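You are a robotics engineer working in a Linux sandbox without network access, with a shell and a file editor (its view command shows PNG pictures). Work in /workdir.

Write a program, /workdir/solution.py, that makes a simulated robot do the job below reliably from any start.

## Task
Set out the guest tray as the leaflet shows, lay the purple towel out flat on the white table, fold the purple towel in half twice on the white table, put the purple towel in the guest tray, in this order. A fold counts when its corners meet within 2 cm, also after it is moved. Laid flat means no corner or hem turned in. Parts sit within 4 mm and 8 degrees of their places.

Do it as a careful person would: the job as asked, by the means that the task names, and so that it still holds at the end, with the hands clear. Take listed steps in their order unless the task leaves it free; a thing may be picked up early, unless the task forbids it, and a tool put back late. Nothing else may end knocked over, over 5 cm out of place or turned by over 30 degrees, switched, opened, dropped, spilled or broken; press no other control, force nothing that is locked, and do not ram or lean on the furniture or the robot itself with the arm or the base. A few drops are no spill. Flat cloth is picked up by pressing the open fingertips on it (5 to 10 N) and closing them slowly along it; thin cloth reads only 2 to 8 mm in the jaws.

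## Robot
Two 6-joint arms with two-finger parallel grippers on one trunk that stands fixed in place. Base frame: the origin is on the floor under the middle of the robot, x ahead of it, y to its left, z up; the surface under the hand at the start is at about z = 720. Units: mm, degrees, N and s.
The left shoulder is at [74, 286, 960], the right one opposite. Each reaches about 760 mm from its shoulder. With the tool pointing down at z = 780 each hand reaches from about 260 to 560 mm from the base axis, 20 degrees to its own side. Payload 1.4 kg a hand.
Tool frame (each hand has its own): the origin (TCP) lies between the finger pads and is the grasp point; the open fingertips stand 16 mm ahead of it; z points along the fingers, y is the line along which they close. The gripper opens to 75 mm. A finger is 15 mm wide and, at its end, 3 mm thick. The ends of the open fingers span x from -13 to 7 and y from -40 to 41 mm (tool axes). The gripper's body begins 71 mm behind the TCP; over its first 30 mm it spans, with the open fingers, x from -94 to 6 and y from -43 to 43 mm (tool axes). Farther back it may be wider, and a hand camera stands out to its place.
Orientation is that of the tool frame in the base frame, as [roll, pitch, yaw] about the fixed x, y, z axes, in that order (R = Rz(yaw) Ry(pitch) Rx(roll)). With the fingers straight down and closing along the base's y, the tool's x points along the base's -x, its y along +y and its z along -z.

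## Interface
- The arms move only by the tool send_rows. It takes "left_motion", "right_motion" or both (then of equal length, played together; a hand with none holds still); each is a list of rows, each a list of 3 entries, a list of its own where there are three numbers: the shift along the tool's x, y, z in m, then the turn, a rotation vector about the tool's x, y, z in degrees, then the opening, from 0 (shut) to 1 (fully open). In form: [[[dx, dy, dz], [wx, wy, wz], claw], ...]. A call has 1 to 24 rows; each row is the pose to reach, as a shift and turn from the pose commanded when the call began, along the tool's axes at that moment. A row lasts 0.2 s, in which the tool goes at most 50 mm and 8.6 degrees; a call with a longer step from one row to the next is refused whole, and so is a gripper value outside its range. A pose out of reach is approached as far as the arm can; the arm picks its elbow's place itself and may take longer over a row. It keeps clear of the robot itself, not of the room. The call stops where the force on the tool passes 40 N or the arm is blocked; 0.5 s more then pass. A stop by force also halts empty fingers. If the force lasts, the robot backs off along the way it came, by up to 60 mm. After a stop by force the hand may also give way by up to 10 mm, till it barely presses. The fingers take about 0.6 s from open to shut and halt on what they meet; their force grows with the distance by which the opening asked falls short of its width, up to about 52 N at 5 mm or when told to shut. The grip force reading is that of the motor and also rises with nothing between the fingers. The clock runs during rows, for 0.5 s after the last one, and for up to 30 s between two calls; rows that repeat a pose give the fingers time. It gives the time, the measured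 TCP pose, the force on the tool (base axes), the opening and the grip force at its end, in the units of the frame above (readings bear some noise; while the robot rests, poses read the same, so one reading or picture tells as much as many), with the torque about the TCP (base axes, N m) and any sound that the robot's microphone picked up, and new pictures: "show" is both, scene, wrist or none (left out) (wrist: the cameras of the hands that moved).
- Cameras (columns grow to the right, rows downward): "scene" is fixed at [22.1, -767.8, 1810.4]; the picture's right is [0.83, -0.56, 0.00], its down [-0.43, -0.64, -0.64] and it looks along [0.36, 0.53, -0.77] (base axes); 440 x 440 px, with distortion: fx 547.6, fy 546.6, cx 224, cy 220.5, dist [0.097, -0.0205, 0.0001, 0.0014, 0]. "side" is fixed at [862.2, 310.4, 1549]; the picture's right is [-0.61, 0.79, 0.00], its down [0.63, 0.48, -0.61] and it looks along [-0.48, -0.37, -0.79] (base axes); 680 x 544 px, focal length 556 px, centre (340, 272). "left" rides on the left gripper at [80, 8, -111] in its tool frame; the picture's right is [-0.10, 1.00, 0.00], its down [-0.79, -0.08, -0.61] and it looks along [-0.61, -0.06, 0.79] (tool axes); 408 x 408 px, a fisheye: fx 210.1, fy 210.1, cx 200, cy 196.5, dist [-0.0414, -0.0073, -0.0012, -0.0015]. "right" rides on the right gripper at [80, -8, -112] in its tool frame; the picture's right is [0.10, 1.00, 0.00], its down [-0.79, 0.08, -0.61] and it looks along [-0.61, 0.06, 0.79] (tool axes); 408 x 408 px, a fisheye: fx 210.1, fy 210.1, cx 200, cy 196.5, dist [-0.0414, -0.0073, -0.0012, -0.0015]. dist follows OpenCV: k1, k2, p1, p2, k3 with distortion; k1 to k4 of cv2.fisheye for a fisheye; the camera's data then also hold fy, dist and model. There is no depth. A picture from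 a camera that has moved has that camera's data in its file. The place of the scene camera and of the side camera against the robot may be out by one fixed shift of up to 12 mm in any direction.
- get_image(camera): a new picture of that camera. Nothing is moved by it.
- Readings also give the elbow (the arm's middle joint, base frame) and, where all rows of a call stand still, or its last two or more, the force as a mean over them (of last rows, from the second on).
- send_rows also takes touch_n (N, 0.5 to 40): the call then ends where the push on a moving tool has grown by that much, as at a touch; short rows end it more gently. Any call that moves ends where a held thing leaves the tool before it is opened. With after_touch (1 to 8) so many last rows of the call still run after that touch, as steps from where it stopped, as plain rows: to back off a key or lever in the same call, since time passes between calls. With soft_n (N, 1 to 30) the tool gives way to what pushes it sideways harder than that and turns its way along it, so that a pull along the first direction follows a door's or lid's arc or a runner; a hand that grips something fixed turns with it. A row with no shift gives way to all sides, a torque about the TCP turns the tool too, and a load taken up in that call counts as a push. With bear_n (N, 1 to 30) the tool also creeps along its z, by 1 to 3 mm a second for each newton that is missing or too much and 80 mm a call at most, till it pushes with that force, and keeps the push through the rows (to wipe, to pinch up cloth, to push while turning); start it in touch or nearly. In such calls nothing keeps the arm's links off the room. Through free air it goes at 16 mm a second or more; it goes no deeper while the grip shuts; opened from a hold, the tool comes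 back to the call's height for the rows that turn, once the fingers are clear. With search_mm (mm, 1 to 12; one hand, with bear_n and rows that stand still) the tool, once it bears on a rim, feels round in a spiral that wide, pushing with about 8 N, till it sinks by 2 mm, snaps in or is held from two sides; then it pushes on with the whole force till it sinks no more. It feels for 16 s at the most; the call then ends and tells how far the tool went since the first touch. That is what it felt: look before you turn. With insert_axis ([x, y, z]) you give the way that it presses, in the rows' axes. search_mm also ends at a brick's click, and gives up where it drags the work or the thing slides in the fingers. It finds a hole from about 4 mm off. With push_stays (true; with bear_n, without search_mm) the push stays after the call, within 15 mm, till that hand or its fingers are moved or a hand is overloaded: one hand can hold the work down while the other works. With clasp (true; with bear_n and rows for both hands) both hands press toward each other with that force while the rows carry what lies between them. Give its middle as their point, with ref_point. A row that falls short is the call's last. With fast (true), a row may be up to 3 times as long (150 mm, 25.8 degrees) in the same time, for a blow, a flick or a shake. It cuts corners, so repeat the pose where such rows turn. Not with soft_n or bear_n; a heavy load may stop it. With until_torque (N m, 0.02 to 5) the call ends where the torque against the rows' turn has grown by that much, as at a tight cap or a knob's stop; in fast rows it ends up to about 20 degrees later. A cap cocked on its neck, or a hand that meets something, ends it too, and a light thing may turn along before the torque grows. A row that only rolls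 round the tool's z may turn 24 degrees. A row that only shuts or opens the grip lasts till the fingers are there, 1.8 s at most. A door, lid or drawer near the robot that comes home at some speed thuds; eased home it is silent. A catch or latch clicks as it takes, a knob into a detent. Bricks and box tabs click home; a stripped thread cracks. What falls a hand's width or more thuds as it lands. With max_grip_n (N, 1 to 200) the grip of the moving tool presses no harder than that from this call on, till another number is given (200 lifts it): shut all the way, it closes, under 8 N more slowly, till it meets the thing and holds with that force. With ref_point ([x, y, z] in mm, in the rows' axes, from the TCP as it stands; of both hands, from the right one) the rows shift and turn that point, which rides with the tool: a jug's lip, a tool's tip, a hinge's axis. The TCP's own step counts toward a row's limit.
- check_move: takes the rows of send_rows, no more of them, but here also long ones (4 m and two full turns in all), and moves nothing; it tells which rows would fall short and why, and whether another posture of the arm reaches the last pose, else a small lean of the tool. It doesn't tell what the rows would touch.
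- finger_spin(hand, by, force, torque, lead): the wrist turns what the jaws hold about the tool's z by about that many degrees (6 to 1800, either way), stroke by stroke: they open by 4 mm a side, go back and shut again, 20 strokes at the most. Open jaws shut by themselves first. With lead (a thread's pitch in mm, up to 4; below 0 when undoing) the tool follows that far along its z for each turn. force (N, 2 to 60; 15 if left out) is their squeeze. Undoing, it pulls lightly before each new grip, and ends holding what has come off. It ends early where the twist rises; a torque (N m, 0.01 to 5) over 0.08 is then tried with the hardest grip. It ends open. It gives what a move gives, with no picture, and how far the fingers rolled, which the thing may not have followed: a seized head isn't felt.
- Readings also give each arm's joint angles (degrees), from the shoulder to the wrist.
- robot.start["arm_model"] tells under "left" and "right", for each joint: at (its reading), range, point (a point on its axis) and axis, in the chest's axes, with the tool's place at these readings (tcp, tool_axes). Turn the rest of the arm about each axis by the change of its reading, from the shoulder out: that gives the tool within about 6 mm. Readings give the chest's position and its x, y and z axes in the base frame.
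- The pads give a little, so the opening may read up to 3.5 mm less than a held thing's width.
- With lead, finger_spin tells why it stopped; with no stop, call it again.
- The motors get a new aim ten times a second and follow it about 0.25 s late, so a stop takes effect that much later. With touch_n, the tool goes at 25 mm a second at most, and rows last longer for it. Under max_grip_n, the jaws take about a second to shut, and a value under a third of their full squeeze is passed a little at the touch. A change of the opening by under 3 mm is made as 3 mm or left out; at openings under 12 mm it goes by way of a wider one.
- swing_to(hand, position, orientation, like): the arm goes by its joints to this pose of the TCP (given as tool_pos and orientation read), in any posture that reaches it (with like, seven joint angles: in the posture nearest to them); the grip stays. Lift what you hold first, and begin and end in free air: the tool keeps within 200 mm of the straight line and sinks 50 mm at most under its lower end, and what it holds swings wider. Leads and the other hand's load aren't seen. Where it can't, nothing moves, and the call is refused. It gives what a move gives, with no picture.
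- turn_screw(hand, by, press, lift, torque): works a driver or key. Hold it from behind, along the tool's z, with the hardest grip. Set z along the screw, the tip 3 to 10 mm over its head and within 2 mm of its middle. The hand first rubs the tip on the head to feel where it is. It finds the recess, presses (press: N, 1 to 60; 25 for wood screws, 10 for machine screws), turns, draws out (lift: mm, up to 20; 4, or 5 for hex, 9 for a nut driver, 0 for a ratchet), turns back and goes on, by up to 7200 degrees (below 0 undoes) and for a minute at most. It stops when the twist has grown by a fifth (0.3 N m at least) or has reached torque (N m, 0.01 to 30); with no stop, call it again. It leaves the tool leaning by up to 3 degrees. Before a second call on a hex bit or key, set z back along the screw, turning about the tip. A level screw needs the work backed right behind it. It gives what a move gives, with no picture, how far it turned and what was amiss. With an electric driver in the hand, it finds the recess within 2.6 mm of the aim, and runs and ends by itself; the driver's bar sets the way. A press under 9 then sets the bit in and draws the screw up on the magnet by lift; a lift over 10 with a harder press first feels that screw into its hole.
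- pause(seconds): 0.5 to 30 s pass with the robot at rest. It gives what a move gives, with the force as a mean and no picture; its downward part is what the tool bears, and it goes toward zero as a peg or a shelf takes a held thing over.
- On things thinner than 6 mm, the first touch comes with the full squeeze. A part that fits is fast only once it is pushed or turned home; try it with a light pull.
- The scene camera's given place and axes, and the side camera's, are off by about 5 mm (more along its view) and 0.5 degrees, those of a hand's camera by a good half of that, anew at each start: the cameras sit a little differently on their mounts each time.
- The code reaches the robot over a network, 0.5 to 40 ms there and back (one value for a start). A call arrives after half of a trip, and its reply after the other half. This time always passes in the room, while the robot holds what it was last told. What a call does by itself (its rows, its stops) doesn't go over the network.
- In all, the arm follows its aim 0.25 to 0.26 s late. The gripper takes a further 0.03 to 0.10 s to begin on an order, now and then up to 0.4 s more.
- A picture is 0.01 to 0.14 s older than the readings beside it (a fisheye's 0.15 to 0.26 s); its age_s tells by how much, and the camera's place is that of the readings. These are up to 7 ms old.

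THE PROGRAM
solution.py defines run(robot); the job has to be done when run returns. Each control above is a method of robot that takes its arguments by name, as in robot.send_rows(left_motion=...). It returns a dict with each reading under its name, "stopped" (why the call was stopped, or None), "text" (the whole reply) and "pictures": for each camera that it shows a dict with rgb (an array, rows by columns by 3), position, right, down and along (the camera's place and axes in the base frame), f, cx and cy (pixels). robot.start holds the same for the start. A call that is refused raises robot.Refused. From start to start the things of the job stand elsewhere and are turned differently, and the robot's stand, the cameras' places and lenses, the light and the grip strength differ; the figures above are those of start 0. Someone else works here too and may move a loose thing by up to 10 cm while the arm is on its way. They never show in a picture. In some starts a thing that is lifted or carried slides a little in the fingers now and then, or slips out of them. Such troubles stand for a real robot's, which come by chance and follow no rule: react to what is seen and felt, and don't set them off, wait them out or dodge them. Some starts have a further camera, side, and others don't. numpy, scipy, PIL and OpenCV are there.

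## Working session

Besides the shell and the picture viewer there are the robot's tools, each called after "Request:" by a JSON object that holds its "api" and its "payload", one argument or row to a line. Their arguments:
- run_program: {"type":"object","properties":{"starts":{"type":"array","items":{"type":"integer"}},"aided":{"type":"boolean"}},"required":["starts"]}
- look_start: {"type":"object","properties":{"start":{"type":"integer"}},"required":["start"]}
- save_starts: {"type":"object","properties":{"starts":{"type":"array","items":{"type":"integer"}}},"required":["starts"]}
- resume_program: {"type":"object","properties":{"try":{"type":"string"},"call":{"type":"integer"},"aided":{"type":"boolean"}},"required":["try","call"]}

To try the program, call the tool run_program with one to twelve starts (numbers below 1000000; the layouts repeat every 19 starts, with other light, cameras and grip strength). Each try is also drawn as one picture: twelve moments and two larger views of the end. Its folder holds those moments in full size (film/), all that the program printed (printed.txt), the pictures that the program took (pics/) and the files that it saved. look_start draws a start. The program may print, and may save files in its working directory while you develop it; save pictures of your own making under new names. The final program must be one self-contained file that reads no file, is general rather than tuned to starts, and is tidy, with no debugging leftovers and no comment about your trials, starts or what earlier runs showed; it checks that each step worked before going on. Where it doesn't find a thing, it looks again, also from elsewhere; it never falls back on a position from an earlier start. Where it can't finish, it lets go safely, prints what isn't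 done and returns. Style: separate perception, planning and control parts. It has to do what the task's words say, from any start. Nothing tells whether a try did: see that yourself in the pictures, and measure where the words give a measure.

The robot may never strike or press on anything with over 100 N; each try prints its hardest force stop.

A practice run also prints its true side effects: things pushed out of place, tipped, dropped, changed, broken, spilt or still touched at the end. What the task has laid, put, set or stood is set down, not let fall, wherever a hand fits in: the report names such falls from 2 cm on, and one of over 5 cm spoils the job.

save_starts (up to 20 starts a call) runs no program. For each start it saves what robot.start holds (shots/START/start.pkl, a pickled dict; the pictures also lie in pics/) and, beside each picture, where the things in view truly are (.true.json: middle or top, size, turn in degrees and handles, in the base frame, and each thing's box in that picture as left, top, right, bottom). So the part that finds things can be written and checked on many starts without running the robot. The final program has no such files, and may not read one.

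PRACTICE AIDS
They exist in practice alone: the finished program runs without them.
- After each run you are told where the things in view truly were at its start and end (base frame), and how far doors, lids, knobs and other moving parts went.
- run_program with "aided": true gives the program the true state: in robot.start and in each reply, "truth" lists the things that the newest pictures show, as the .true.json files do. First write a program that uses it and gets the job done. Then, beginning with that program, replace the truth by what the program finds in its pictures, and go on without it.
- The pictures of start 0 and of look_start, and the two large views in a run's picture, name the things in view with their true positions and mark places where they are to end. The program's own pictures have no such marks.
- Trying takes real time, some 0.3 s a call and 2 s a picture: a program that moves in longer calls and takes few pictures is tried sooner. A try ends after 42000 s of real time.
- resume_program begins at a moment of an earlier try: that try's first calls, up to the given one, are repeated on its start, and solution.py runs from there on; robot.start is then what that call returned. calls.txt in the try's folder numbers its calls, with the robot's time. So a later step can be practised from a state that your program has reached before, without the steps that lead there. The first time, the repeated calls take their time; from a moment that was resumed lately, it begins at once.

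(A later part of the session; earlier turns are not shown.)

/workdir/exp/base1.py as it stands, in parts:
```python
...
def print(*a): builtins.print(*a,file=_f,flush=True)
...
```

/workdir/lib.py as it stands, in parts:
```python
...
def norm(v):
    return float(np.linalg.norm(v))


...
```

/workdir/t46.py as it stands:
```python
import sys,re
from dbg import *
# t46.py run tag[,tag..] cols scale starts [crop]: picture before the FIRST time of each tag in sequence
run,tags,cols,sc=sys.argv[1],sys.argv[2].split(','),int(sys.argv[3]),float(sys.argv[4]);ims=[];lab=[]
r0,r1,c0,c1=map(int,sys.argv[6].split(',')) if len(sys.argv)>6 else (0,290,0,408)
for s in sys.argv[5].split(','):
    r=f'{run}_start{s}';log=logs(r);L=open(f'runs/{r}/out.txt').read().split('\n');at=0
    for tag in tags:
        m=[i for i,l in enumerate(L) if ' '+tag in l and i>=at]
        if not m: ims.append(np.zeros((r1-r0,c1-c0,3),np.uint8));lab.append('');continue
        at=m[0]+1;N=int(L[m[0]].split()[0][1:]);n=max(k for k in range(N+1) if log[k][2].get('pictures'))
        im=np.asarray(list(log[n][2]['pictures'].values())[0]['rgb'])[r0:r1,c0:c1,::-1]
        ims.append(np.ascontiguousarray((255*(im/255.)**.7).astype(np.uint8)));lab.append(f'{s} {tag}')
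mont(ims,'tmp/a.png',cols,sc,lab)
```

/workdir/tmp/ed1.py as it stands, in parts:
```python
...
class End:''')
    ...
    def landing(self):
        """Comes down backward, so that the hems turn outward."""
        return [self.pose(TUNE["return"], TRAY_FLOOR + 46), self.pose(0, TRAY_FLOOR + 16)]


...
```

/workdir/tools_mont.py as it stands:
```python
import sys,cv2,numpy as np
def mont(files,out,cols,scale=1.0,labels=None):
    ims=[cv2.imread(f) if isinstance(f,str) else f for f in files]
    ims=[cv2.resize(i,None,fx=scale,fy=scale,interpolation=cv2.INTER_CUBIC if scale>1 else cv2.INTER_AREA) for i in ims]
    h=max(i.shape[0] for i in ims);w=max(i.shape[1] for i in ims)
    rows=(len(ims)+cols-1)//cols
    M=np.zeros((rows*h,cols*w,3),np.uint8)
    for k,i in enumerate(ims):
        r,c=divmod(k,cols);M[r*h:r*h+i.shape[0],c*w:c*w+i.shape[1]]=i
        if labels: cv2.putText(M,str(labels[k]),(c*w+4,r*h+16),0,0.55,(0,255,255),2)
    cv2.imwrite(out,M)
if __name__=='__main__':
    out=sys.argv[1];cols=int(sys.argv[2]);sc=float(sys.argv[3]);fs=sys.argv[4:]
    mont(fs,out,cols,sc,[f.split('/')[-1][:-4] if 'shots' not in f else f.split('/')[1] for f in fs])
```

View /workdir/tmp/a.png

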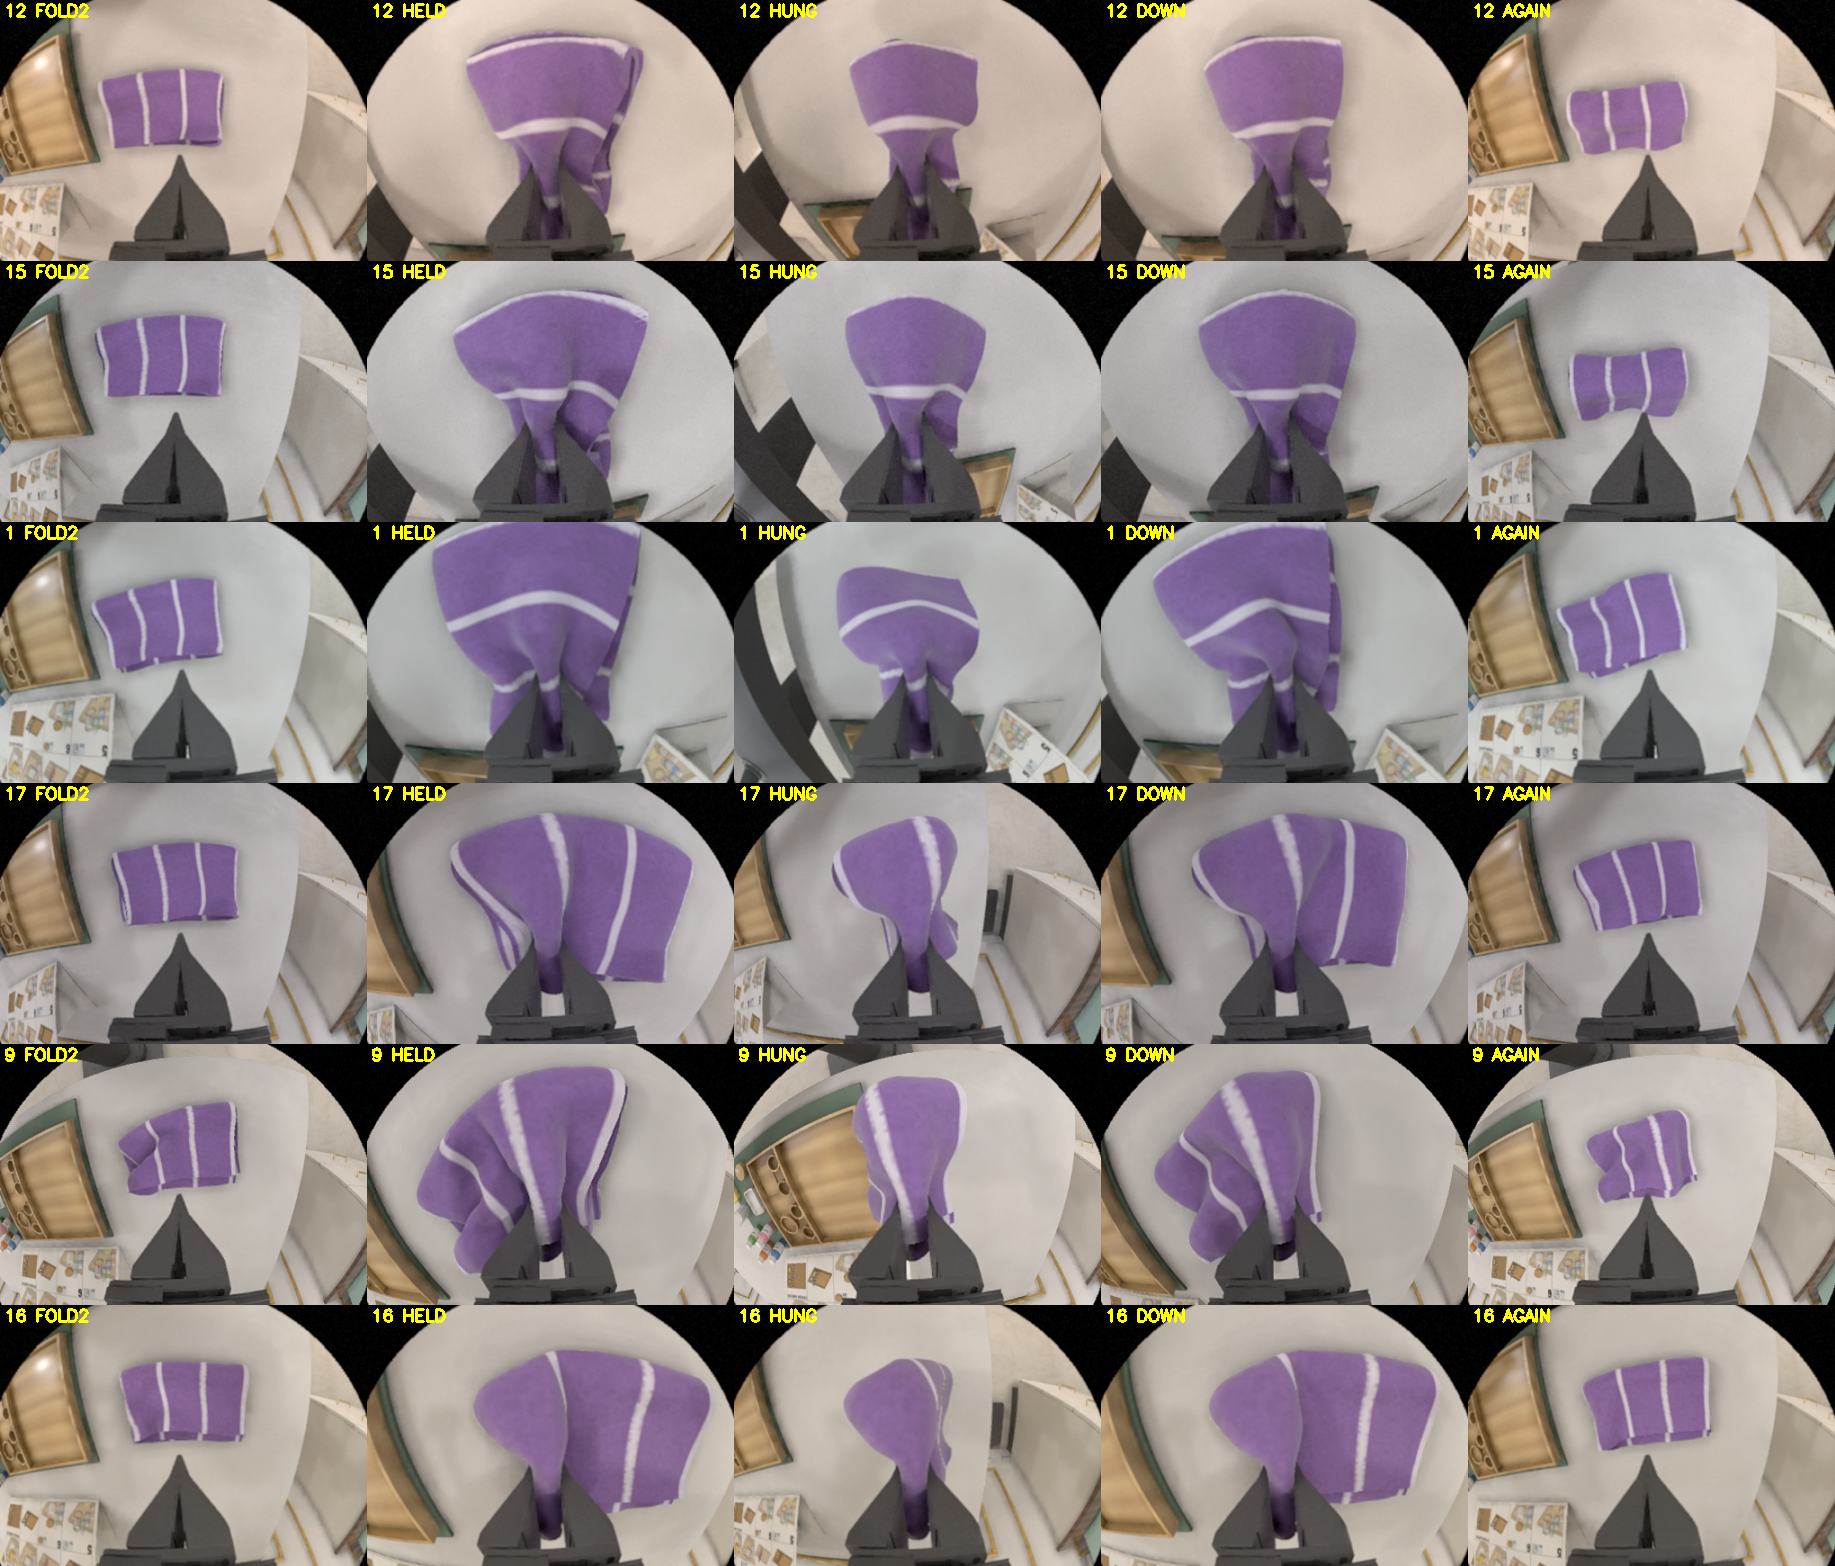

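```bash
cd /workdir
cat > t47.py <<'EOF'
import sys,re,glob,numpy as np
for run in sys.argv[1:]:
  for fn in sorted(glob.glob(f'runs/{run}_start*/out.txt')):
    T=open(fn).read();L=T[T.index('TOWEL FLAT'):T.index('TOWEL FOLD1')+200].split('\n')
    C1=np.array(eval(re.search(r'TOWEL FOLD1 (\[\[.*?\]\])',T)[1]),float);v=(C1[1]-C1[0])[:2];W=np.linalg.norm(v);v/=W
    tr=[np.array(eval(re.search(r'TRUE (\[\[.*?\]\])',l)[1]),float) for l in L if ' goal ' in l and 'TRUE' in l]
    off=lambda C:(int((C[3]-C[0])[:2]@v),int((C[2]-C[1])[:2]@v))
    sh=[re.search(r'tip (\S+) (\S+) (\S+) w (\S+)',l).groups() for l in L if ' short ' in l][-2:]
    g=[np.array(eval(re.findall(r'\[\d+,-?\d+\]',l)[1 if len(re.findall(r'\[\d+,-?\d+\] ',l+' '))>1 else 0])) for l in L if ' goal ' in l][-2:]
    co=[np.array(eval(re.findall(r'\[\d+,-?\d+\]',l)[1])) for l in L if ' corner ' in l and 'None' not in l][:2]
    pi=[np.array(eval(x)) for x in re.findall(r'(\[\d+,-?\d+,\d+\]) \[',[l for l in L if ' pinched ' in l][-1])]
    C0=np.array(eval(re.search(r'TOWEL FLAT (\[\[.*?\]\])',T)[1]),float);v0=(C0[2]-C0[3])[:2];v0/=np.linalg.norm(v0)
    ins=[int((pi[0][:2]-co[0])@v0),int((co[1]-pi[1][:2])@v0)] if len(co)==2 and len(pi)==2 else None
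    print(run,fn.split('start')[1][:-8].rjust(2),re.search(r'variant (.*?) yb (\S+)',T)[1].replace(' ',''),'yb',round(float(re.search(r'yb (\S+)',T)[1])),'inset',ins,'tips',[(s[0],s[1],s[3]) for s in sh],'goalerr',[int((g[0]-C1[0,:2])@v),int((g[1]-C1[1,:2])@v)],'held',off(tr[-1]),'free',off(C1),'W',int(W))
EOF
python t47.py 022 023 | tr -d "'"
```

```text
022  0 (0,48,32,30) yb 51 inset [27, 21] tips [(36, 50, 3.8), (26, 26, 2.6)] goalerr [-8, 3] held (19, -15) free (7, -3) W 270
022  1 (1,70,36,0) yb 51 inset [27, 23] tips [(29, 49, 4.1), (23, 24, 3.0)] goalerr [-9, -8] held (27, -15) free (8, -15) W 272
022 12 (1,70,28,0) yb 1 inset [27, 21] tips [(58, 51, 3.9), (54, 22, 3.7)] goalerr [-10, 2] held (24, -15) free (15, -5) W 271
022 15 (0,48,38,36) yb -49 inset [30, 22] tips [(31, 47, 3.9), (24, 22, 2.7)] goalerr [-2, 0] held (16, -13) free (15, -5) W 271
022 16 (0,48,38,36) yb 101 inset [23, 23] tips [(48, 49, 4.1), (36, 18, 2.9)] goalerr [-17, -2] held (16, -6) free (10, 0) W 271
022 17 (1,90,36,0) yb -49 inset [26, 21] tips [(30, 50, 4.1), (24, 27, 3.1)] goalerr [-8, 2] held (21, -13) free (15, 0) W 271
022 18 (1,90,28,0) yb 101 inset [29, 20] tips [(33, 51, 3.8), (27, 20, 2.9)] goalerr [-14, -5] held (19, -10) free (12, -6) W 272Traceback (most recent call last):
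  File "/workdir/t47.py", line 8, in <module>
    sh=[re.search(r'tip (\S+) (\S+) (\S+) w (\S+)',l).groups() for l in L if ' short ' in l][-2:]
        ^^^^^^^^^^^^^^^^^^^^^^^^^^^^^^^^^^^^^^^^^^^^^^^^^^^^
AttributeError: 'NoneType' object has no attribute 'groups'
```

```bash
cd /workdir && python t46.py 023 FOLD1 6 1.2 1,18,7,15,12,3,17,2,5,9,16,0 0,230,80,330
```

```text
(no output)
```

View /workdir/tmp/a.png

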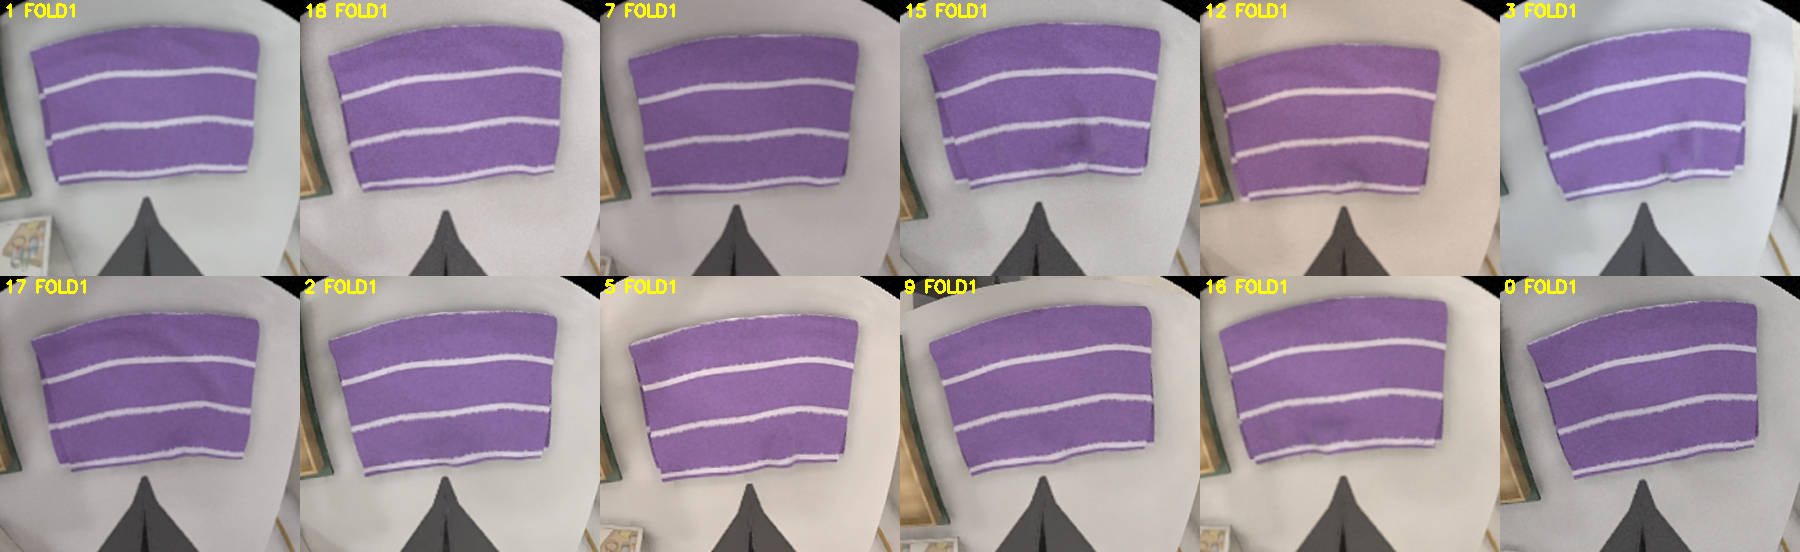

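```bash
cd /workdir && sed -i "s/if ' short ' in l\]/if ' short ' in l and ' tip ' in l]/" t47.py && python t47.py 022 023 | tr -d "'"; grep -h "#.* t=.*\(short\|reach\|stopp\)" runs/02[23]_start*/out.txt | grep -v " loop " | cut -c1-170 | head -20
```

```text
022  0 (0,48,32,30) yb 51 inset [27, 21] tips [(36, 50, 3.8), (26, 26, 2.6)] goalerr [-8, 3] held (19, -15) free (7, -3) W 270
022  1 (1,70,36,0) yb 51 inset [27, 23] tips [(29, 49, 4.1), (23, 24, 3.0)] goalerr [-9, -8] held (27, -15) free (8, -15) W 272
022 12 (1,70,28,0) yb 1 inset [27, 21] tips [(58, 51, 3.9), (54, 22, 3.7)] goalerr [-10, 2] held (24, -15) free (15, -5) W 271
022 15 (0,48,38,36) yb -49 inset [30, 22] tips [(31, 47, 3.9), (24, 22, 2.7)] goalerr [-2, 0] held (16, -13) free (15, -5) W 271
022 16 (0,48,38,36) yb 101 inset [23, 23] tips [(48, 49, 4.1), (36, 18, 2.9)] goalerr [-17, -2] held (16, -6) free (10, 0) W 271
022 17 (1,90,36,0) yb -49 inset [26, 21] tips [(30, 50, 4.1), (24, 27, 3.1)] goalerr [-8, 2] held (21, -13) free (15, 0) W 271
022 18 (1,90,28,0) yb 101 inset [29, 20] tips [(33, 51, 3.8), (27, 20, 2.9)] goalerr [-14, -5] held (19, -10) free (12, -6) W 272
022  2 (0,26,38,36) yb 1 inset [27, 20] tips [(45, 50, 4.0), (27, 23, 2.8)] goalerr [-10, -4] held (24, -19) free (17, -7) W 269
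022  3 (0,26,32,30) yb -99 inset [28, 21] tips [(22, 49, 4.0), (27, 19, 2.8)] goalerr [-1, 3] held (28, -10) free (20, 0) W 270
022  5 (0,48,44,40) yb -49 inset [27, 22] tips [(30, 50, 3.8), (21, 17, 2.9)] goalerr [-4, -6] held (20, -11) free (12, -9) W 271
022  7 (0,26,44,40) yb 101 inset [28, 21] tips [(41, 51, 3.9), (41, 20, 2.7)] goalerr [-10, -4] held (29, -14) free (7, -3) W 272
022  9 (0,26,38,36) yb 101 inset [28, 19] tips [(38, 48, 3.8), (20, 19, 3.4)] goalerr [-8, -2] held (27, -8) free (11, -9) W 270
023  0 (1,F) yb 51 inset [27, 21] tips [(26, 41, 3.8), (38, 31, 2.9)] goalerr [-8, -2] held (17, -18) free (4, -9) W 271
023  1 (-1,B) yb 51 inset [28, 21] tips [(54, 50, 4.1), (30, 19, 3.0)] goalerr [-12, -7] held (26, -10) free (7, 2) W 271
023 12 (-1,C) yb 1 inset [24, 23] tips [(49, 51, 3.9), (17, 18, 3.0)] goalerr [-10, -2] held (24, -7) free (16, -9) W 272
023 15 (-1,A) yb -49 inset [28, 22] tips [(32, 52, 3.9), (30, 20, 3.1)] goalerr [-2, -4] held (21, -9) free (23, -9) W 271
023 16 (1,E) yb 101 inset [22, 22] tips [(41, 40, 4.0), (35, 32, 3.8)] goalerr [-17, -1] held (9, -12) free (13, -12) W 271
023 17 (-1,D) yb -49 inset [25, 21] tips [(37, 54, 4.0), (23, 28, 2.9)] goalerr [-9, 8] held (27, -10) free (18, -1) W 271
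023 18 (-1,F) yb 101 inset [27, 20] tips [(40, 53, 3.8), (31, 18, 2.9)] goalerr [-13, -1] held (30, -9) free (6, 3) W 271
023  2 (1,A) yb 1 inset [27, 20] tips [(32, 39, 3.8), (28, 31, 2.8)] goalerr [-11, -1] held (11, -26) free (2, -12) W 269
023  3 (1,B) yb -99 inset [29, 21] tips [(19, 39, 4.0), (30, 36, 2.8)] goalerr [-3, 3] held (16, -30) free (10, -20) W 269
023  5 (1,D) yb -49 inset [28, 24] tips [(25, 38, 3.8), (35, 31, 2.6)] goalerr [-2, -3] held (10, -26) free (5, -11) W 271
023  7 (1,C) yb 101 inset [29, 20] tips [(33, 42, 3.9), (25, 28, 2.7)] goalerr [-13, -5] held (17, -20) free (-5, -10) W 272
023  9 (1,D) yb 101 inset [29, 20] tips [(43, 40, 3.8), (33, 31, 2.7)] goalerr [-9, -3] held (13, -27) free (5, -16) W 270
   #135 t=196.9 stopped in row 5 (left hand): the held thing left the tool; the commanded pose is now the  
   #47 t=73.7  ['left hand out of reach, approached as far as the arm can:row 2 (row 2: the arm would meet the other arm; short by 6.0 mm and 1.']
   #48 t=74.5  ['left hand out of reach, approached as far as the arm can:row 1 (row 1: the arm would meet the other arm; short by 4.0 mm and 1.']
   #48 t=70.8  ['left hand out of reach, approached as far as the arm can:row 2 (row 2: the arm would meet the other arm; short by 6.0 mm and 1.']
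   #49 t=71.5  ['left hand out of reach, approached as far as the arm can:row 1 (row 1: the arm would meet the other arm; short by 4.0 mm and 1.']
   #162 t=226.1 stopped in row 6 (left hand): the held thing left the tool; the commanded pose is now the  
   #130 t=189.7 stopped in row 6 (left hand): the held thing left the tool; the commanded pose is now the  
   #134 t=198.3 stopped in row 6 (left hand): the held thing left the tool; the commanded pose is now the  
   #170 t=243.6 stopped in row 3 (left hand): the held thing left the tool; the commanded pose is now the  
   #138 t=199.9 stopped in row 6 (left hand): the held thing left the tool; the commanded pose is now the  
   #48 t=75.2  ['left hand out of reach, approached as far as the arm can:row 1 (row 1: the arm would meet the other arm; short by 8.0 mm and 1.']
   #49 t=76.0  ['left hand out of reach, approached as far as the arm can:row 1 (row 1: the arm would meet the other arm; short by 5.0 mm and 1.']
   #144 t=195.3  ['right hand out of reach, approached as far as the arm can:row 4 (row 4: the arm would meet the other arm; short by 6.0 mm and 6.']
   #145 t=196.2  ['left hand out of reach, approached as far as the arm can:row 2 (row 2: the arm would meet the other arm; short by 4.0 mm and 5.']
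   #147 t=197.1  ['left hand out of reach, approached as far as the arm can:row 1 (row 1: the arm would meet the other arm; short by 14.0 mm and 7']
   #149 t=197.9  ['left hand out of reach, approached as far as the arm can:row 1 (row 1: the arm would meet the other arm; short by 14.0 mm and 7']
   #177 t=250.8 stopped in row 5 (left hand): the held thing left the tool; the commanded pose is now the  
   #176 t=258.3 stopped in row 7 (left hand): the held thing left the tool; the commanded pose is now the  
   #114 t=168.3 stopped in row 5 (left hand): the held thing left the tool; the commanded pose is now the  
```

```bash
cd /workdir && cat dbg.py; ls runs/023_start1
```

```text
from lib import *
import pickle,glob
from tools_mont import mont
np.set_printoptions(precision=1,suppress=True,linewidth=220)
def logs(run):
    f=open(glob.glob(f'/workdir/runs/{run}/log.pkl')[0],'rb');out=[]
    while True:
        try: out.append(pickle.load(f))
        except Exception: return out
class Done(Exception): pass
class Replay:
    Refused=Done
    def __init__(s,run): s.log=logs(run);s.start=s.log[0][2];s.n=0
    def __getattr__(s,name):
        def call(**kw):
            s.n+=1
            if s.n>=len(s.log) or s.log[s.n][0]!=name: raise Done(f'{s.n} {name}')
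            return s.log[s.n][2]
        return call
def draw(view,points=None,sc=2,col=(0,255,255),im=None,px=None):
    if im is None: im=cv2.resize(np.clip(view.rgb[...,::-1],0,255).astype(np.uint8),None,fx=sc,fy=sc,interpolation=cv2.INTER_CUBIC)
    if points is not None: px=view.project(np.array(points))
    if px is not None:
        for u in px.reshape(-1,2): cv2.circle(im,(int((u[0]+.5)*sc),int((u[1]+.5)*sc)),1,col,-1)
    return im
def views(run):
    """[(n, side, View, true corners, hand pose)] of a run that began with begin()"""
    import os
    fn=f'/workdir/tmp/v_{run}.pkl';log=logs(run)
    rp=Replay(run);body=Body(rp);scene=Scene(body);truth={}
    def tr(res):
        for t in res.get('truth',[]): truth[t['name']]=t
    tr(log[0][2])
    if os.path.exists(fn): saved=pickle.load(open(fn,'rb'))
    else:
        if truth: scene.tray=on_floor(truth['bamboo guest tray']['centre']);scene.board=scene.tray@on_floor(BOARD_MIDDLE)
        for n,(name,kw,res) in enumerate(log[:17]):
            if name=='get_image' and kw['camera'] in('left','right'):
                rp.n=n-1;scene.sight_tray(getattr(body,kw['camera']))
            elif n and 'clock' in res and 'left_tool_pos' in res: body.take(res)
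        saved={a.side:(a.model.errors,a.mount.p,a.mount.R) for a in(body.left,body.right)};pickle.dump(saved,open(fn,'wb'))
    for a in(body.left,body.right): a.model.errors=saved[a.side][0];a.mount=Pose(*saved[a.side][1:])
    out=[]
    for n,(name,kw,res) in enumerate(log):
        tr(res)
        if 'left_joint angles' in res and name!='get_image': body.take(res)
        if n>8 and name=='get_image' and kw['camera'] in('left','right'):
            a=getattr(body,kw['camera']);rp.n=n-1
            out.append((n,a.side,a.picture(),np.array(truth['purple towel']['own_corners']) if truth else None,a.pose))
    return out
def topdown(v,x0,x1,y0,y1,z=724,res=1.0):
    X,Y=np.meshgrid(np.arange(x1,x0,-res),np.arange(y1,y0,-res),indexing='ij');px=v.project(np.stack([X,Y,X*0+z],-1))
    im=np.clip(sample(v.rgb,px),0,255)*(0.3+0.7*v.shows(px))[...,None]
    return np.ascontiguousarray(im[...,::-1].astype(np.uint8)),(lambda p:(int((y1-p[1])/res),int((x1-p[0])/res)))
calls.txt
film
film.png
log.pkl
out.txt
pics
printed.txt
solution.py
state121.pkl
state98.pkl
```

```bash
cd /workdir; ls; wc -l src/*.py exp/dev.py exp/e20.py
```

```text
build.py
dbg.py
dry.py
ed.py
exp
lastrun.py
lib.py
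pics
pics.py
runs
shots
solution.py
src
start0
t1.py
t10.py
t11.py
t12.py
t13.py
t14.py
t15.py
t16.py
t17.py
t18.py
t2.py
t20.py
t21.py
t22.py
t23.py
t24.py
t25.py
t26.py
t27.py
t28.py
t29.py
t3.py
t30.py
t31.py
t32.py
t33.py
t34.py
t35.py
t36.py
t37.py
t38.py
t39.py
t4.py
t40.py
t41.py
t42.py
t43.py
t44.py
t45.py
t46.py
t47.py
t5.py
t6.py
t7.py
t8.py
t9.py
tmp
tools_mont.py
   93 src/a_geometry.py
   36 src/b_shapes.py
  177 src/c_camera.py
  100 src/d_tray.py
  146 src/f_towel.py
  115 src/g_kinematics.py
   46 src/h_plan.py
  207 src/i_towel_plan.py
  177 src/j_control.py
   72 src/k_scene.py
  209 src/m_towel.py
   65 exp/dev.py
   48 exp/e20.py
 1491 total
```

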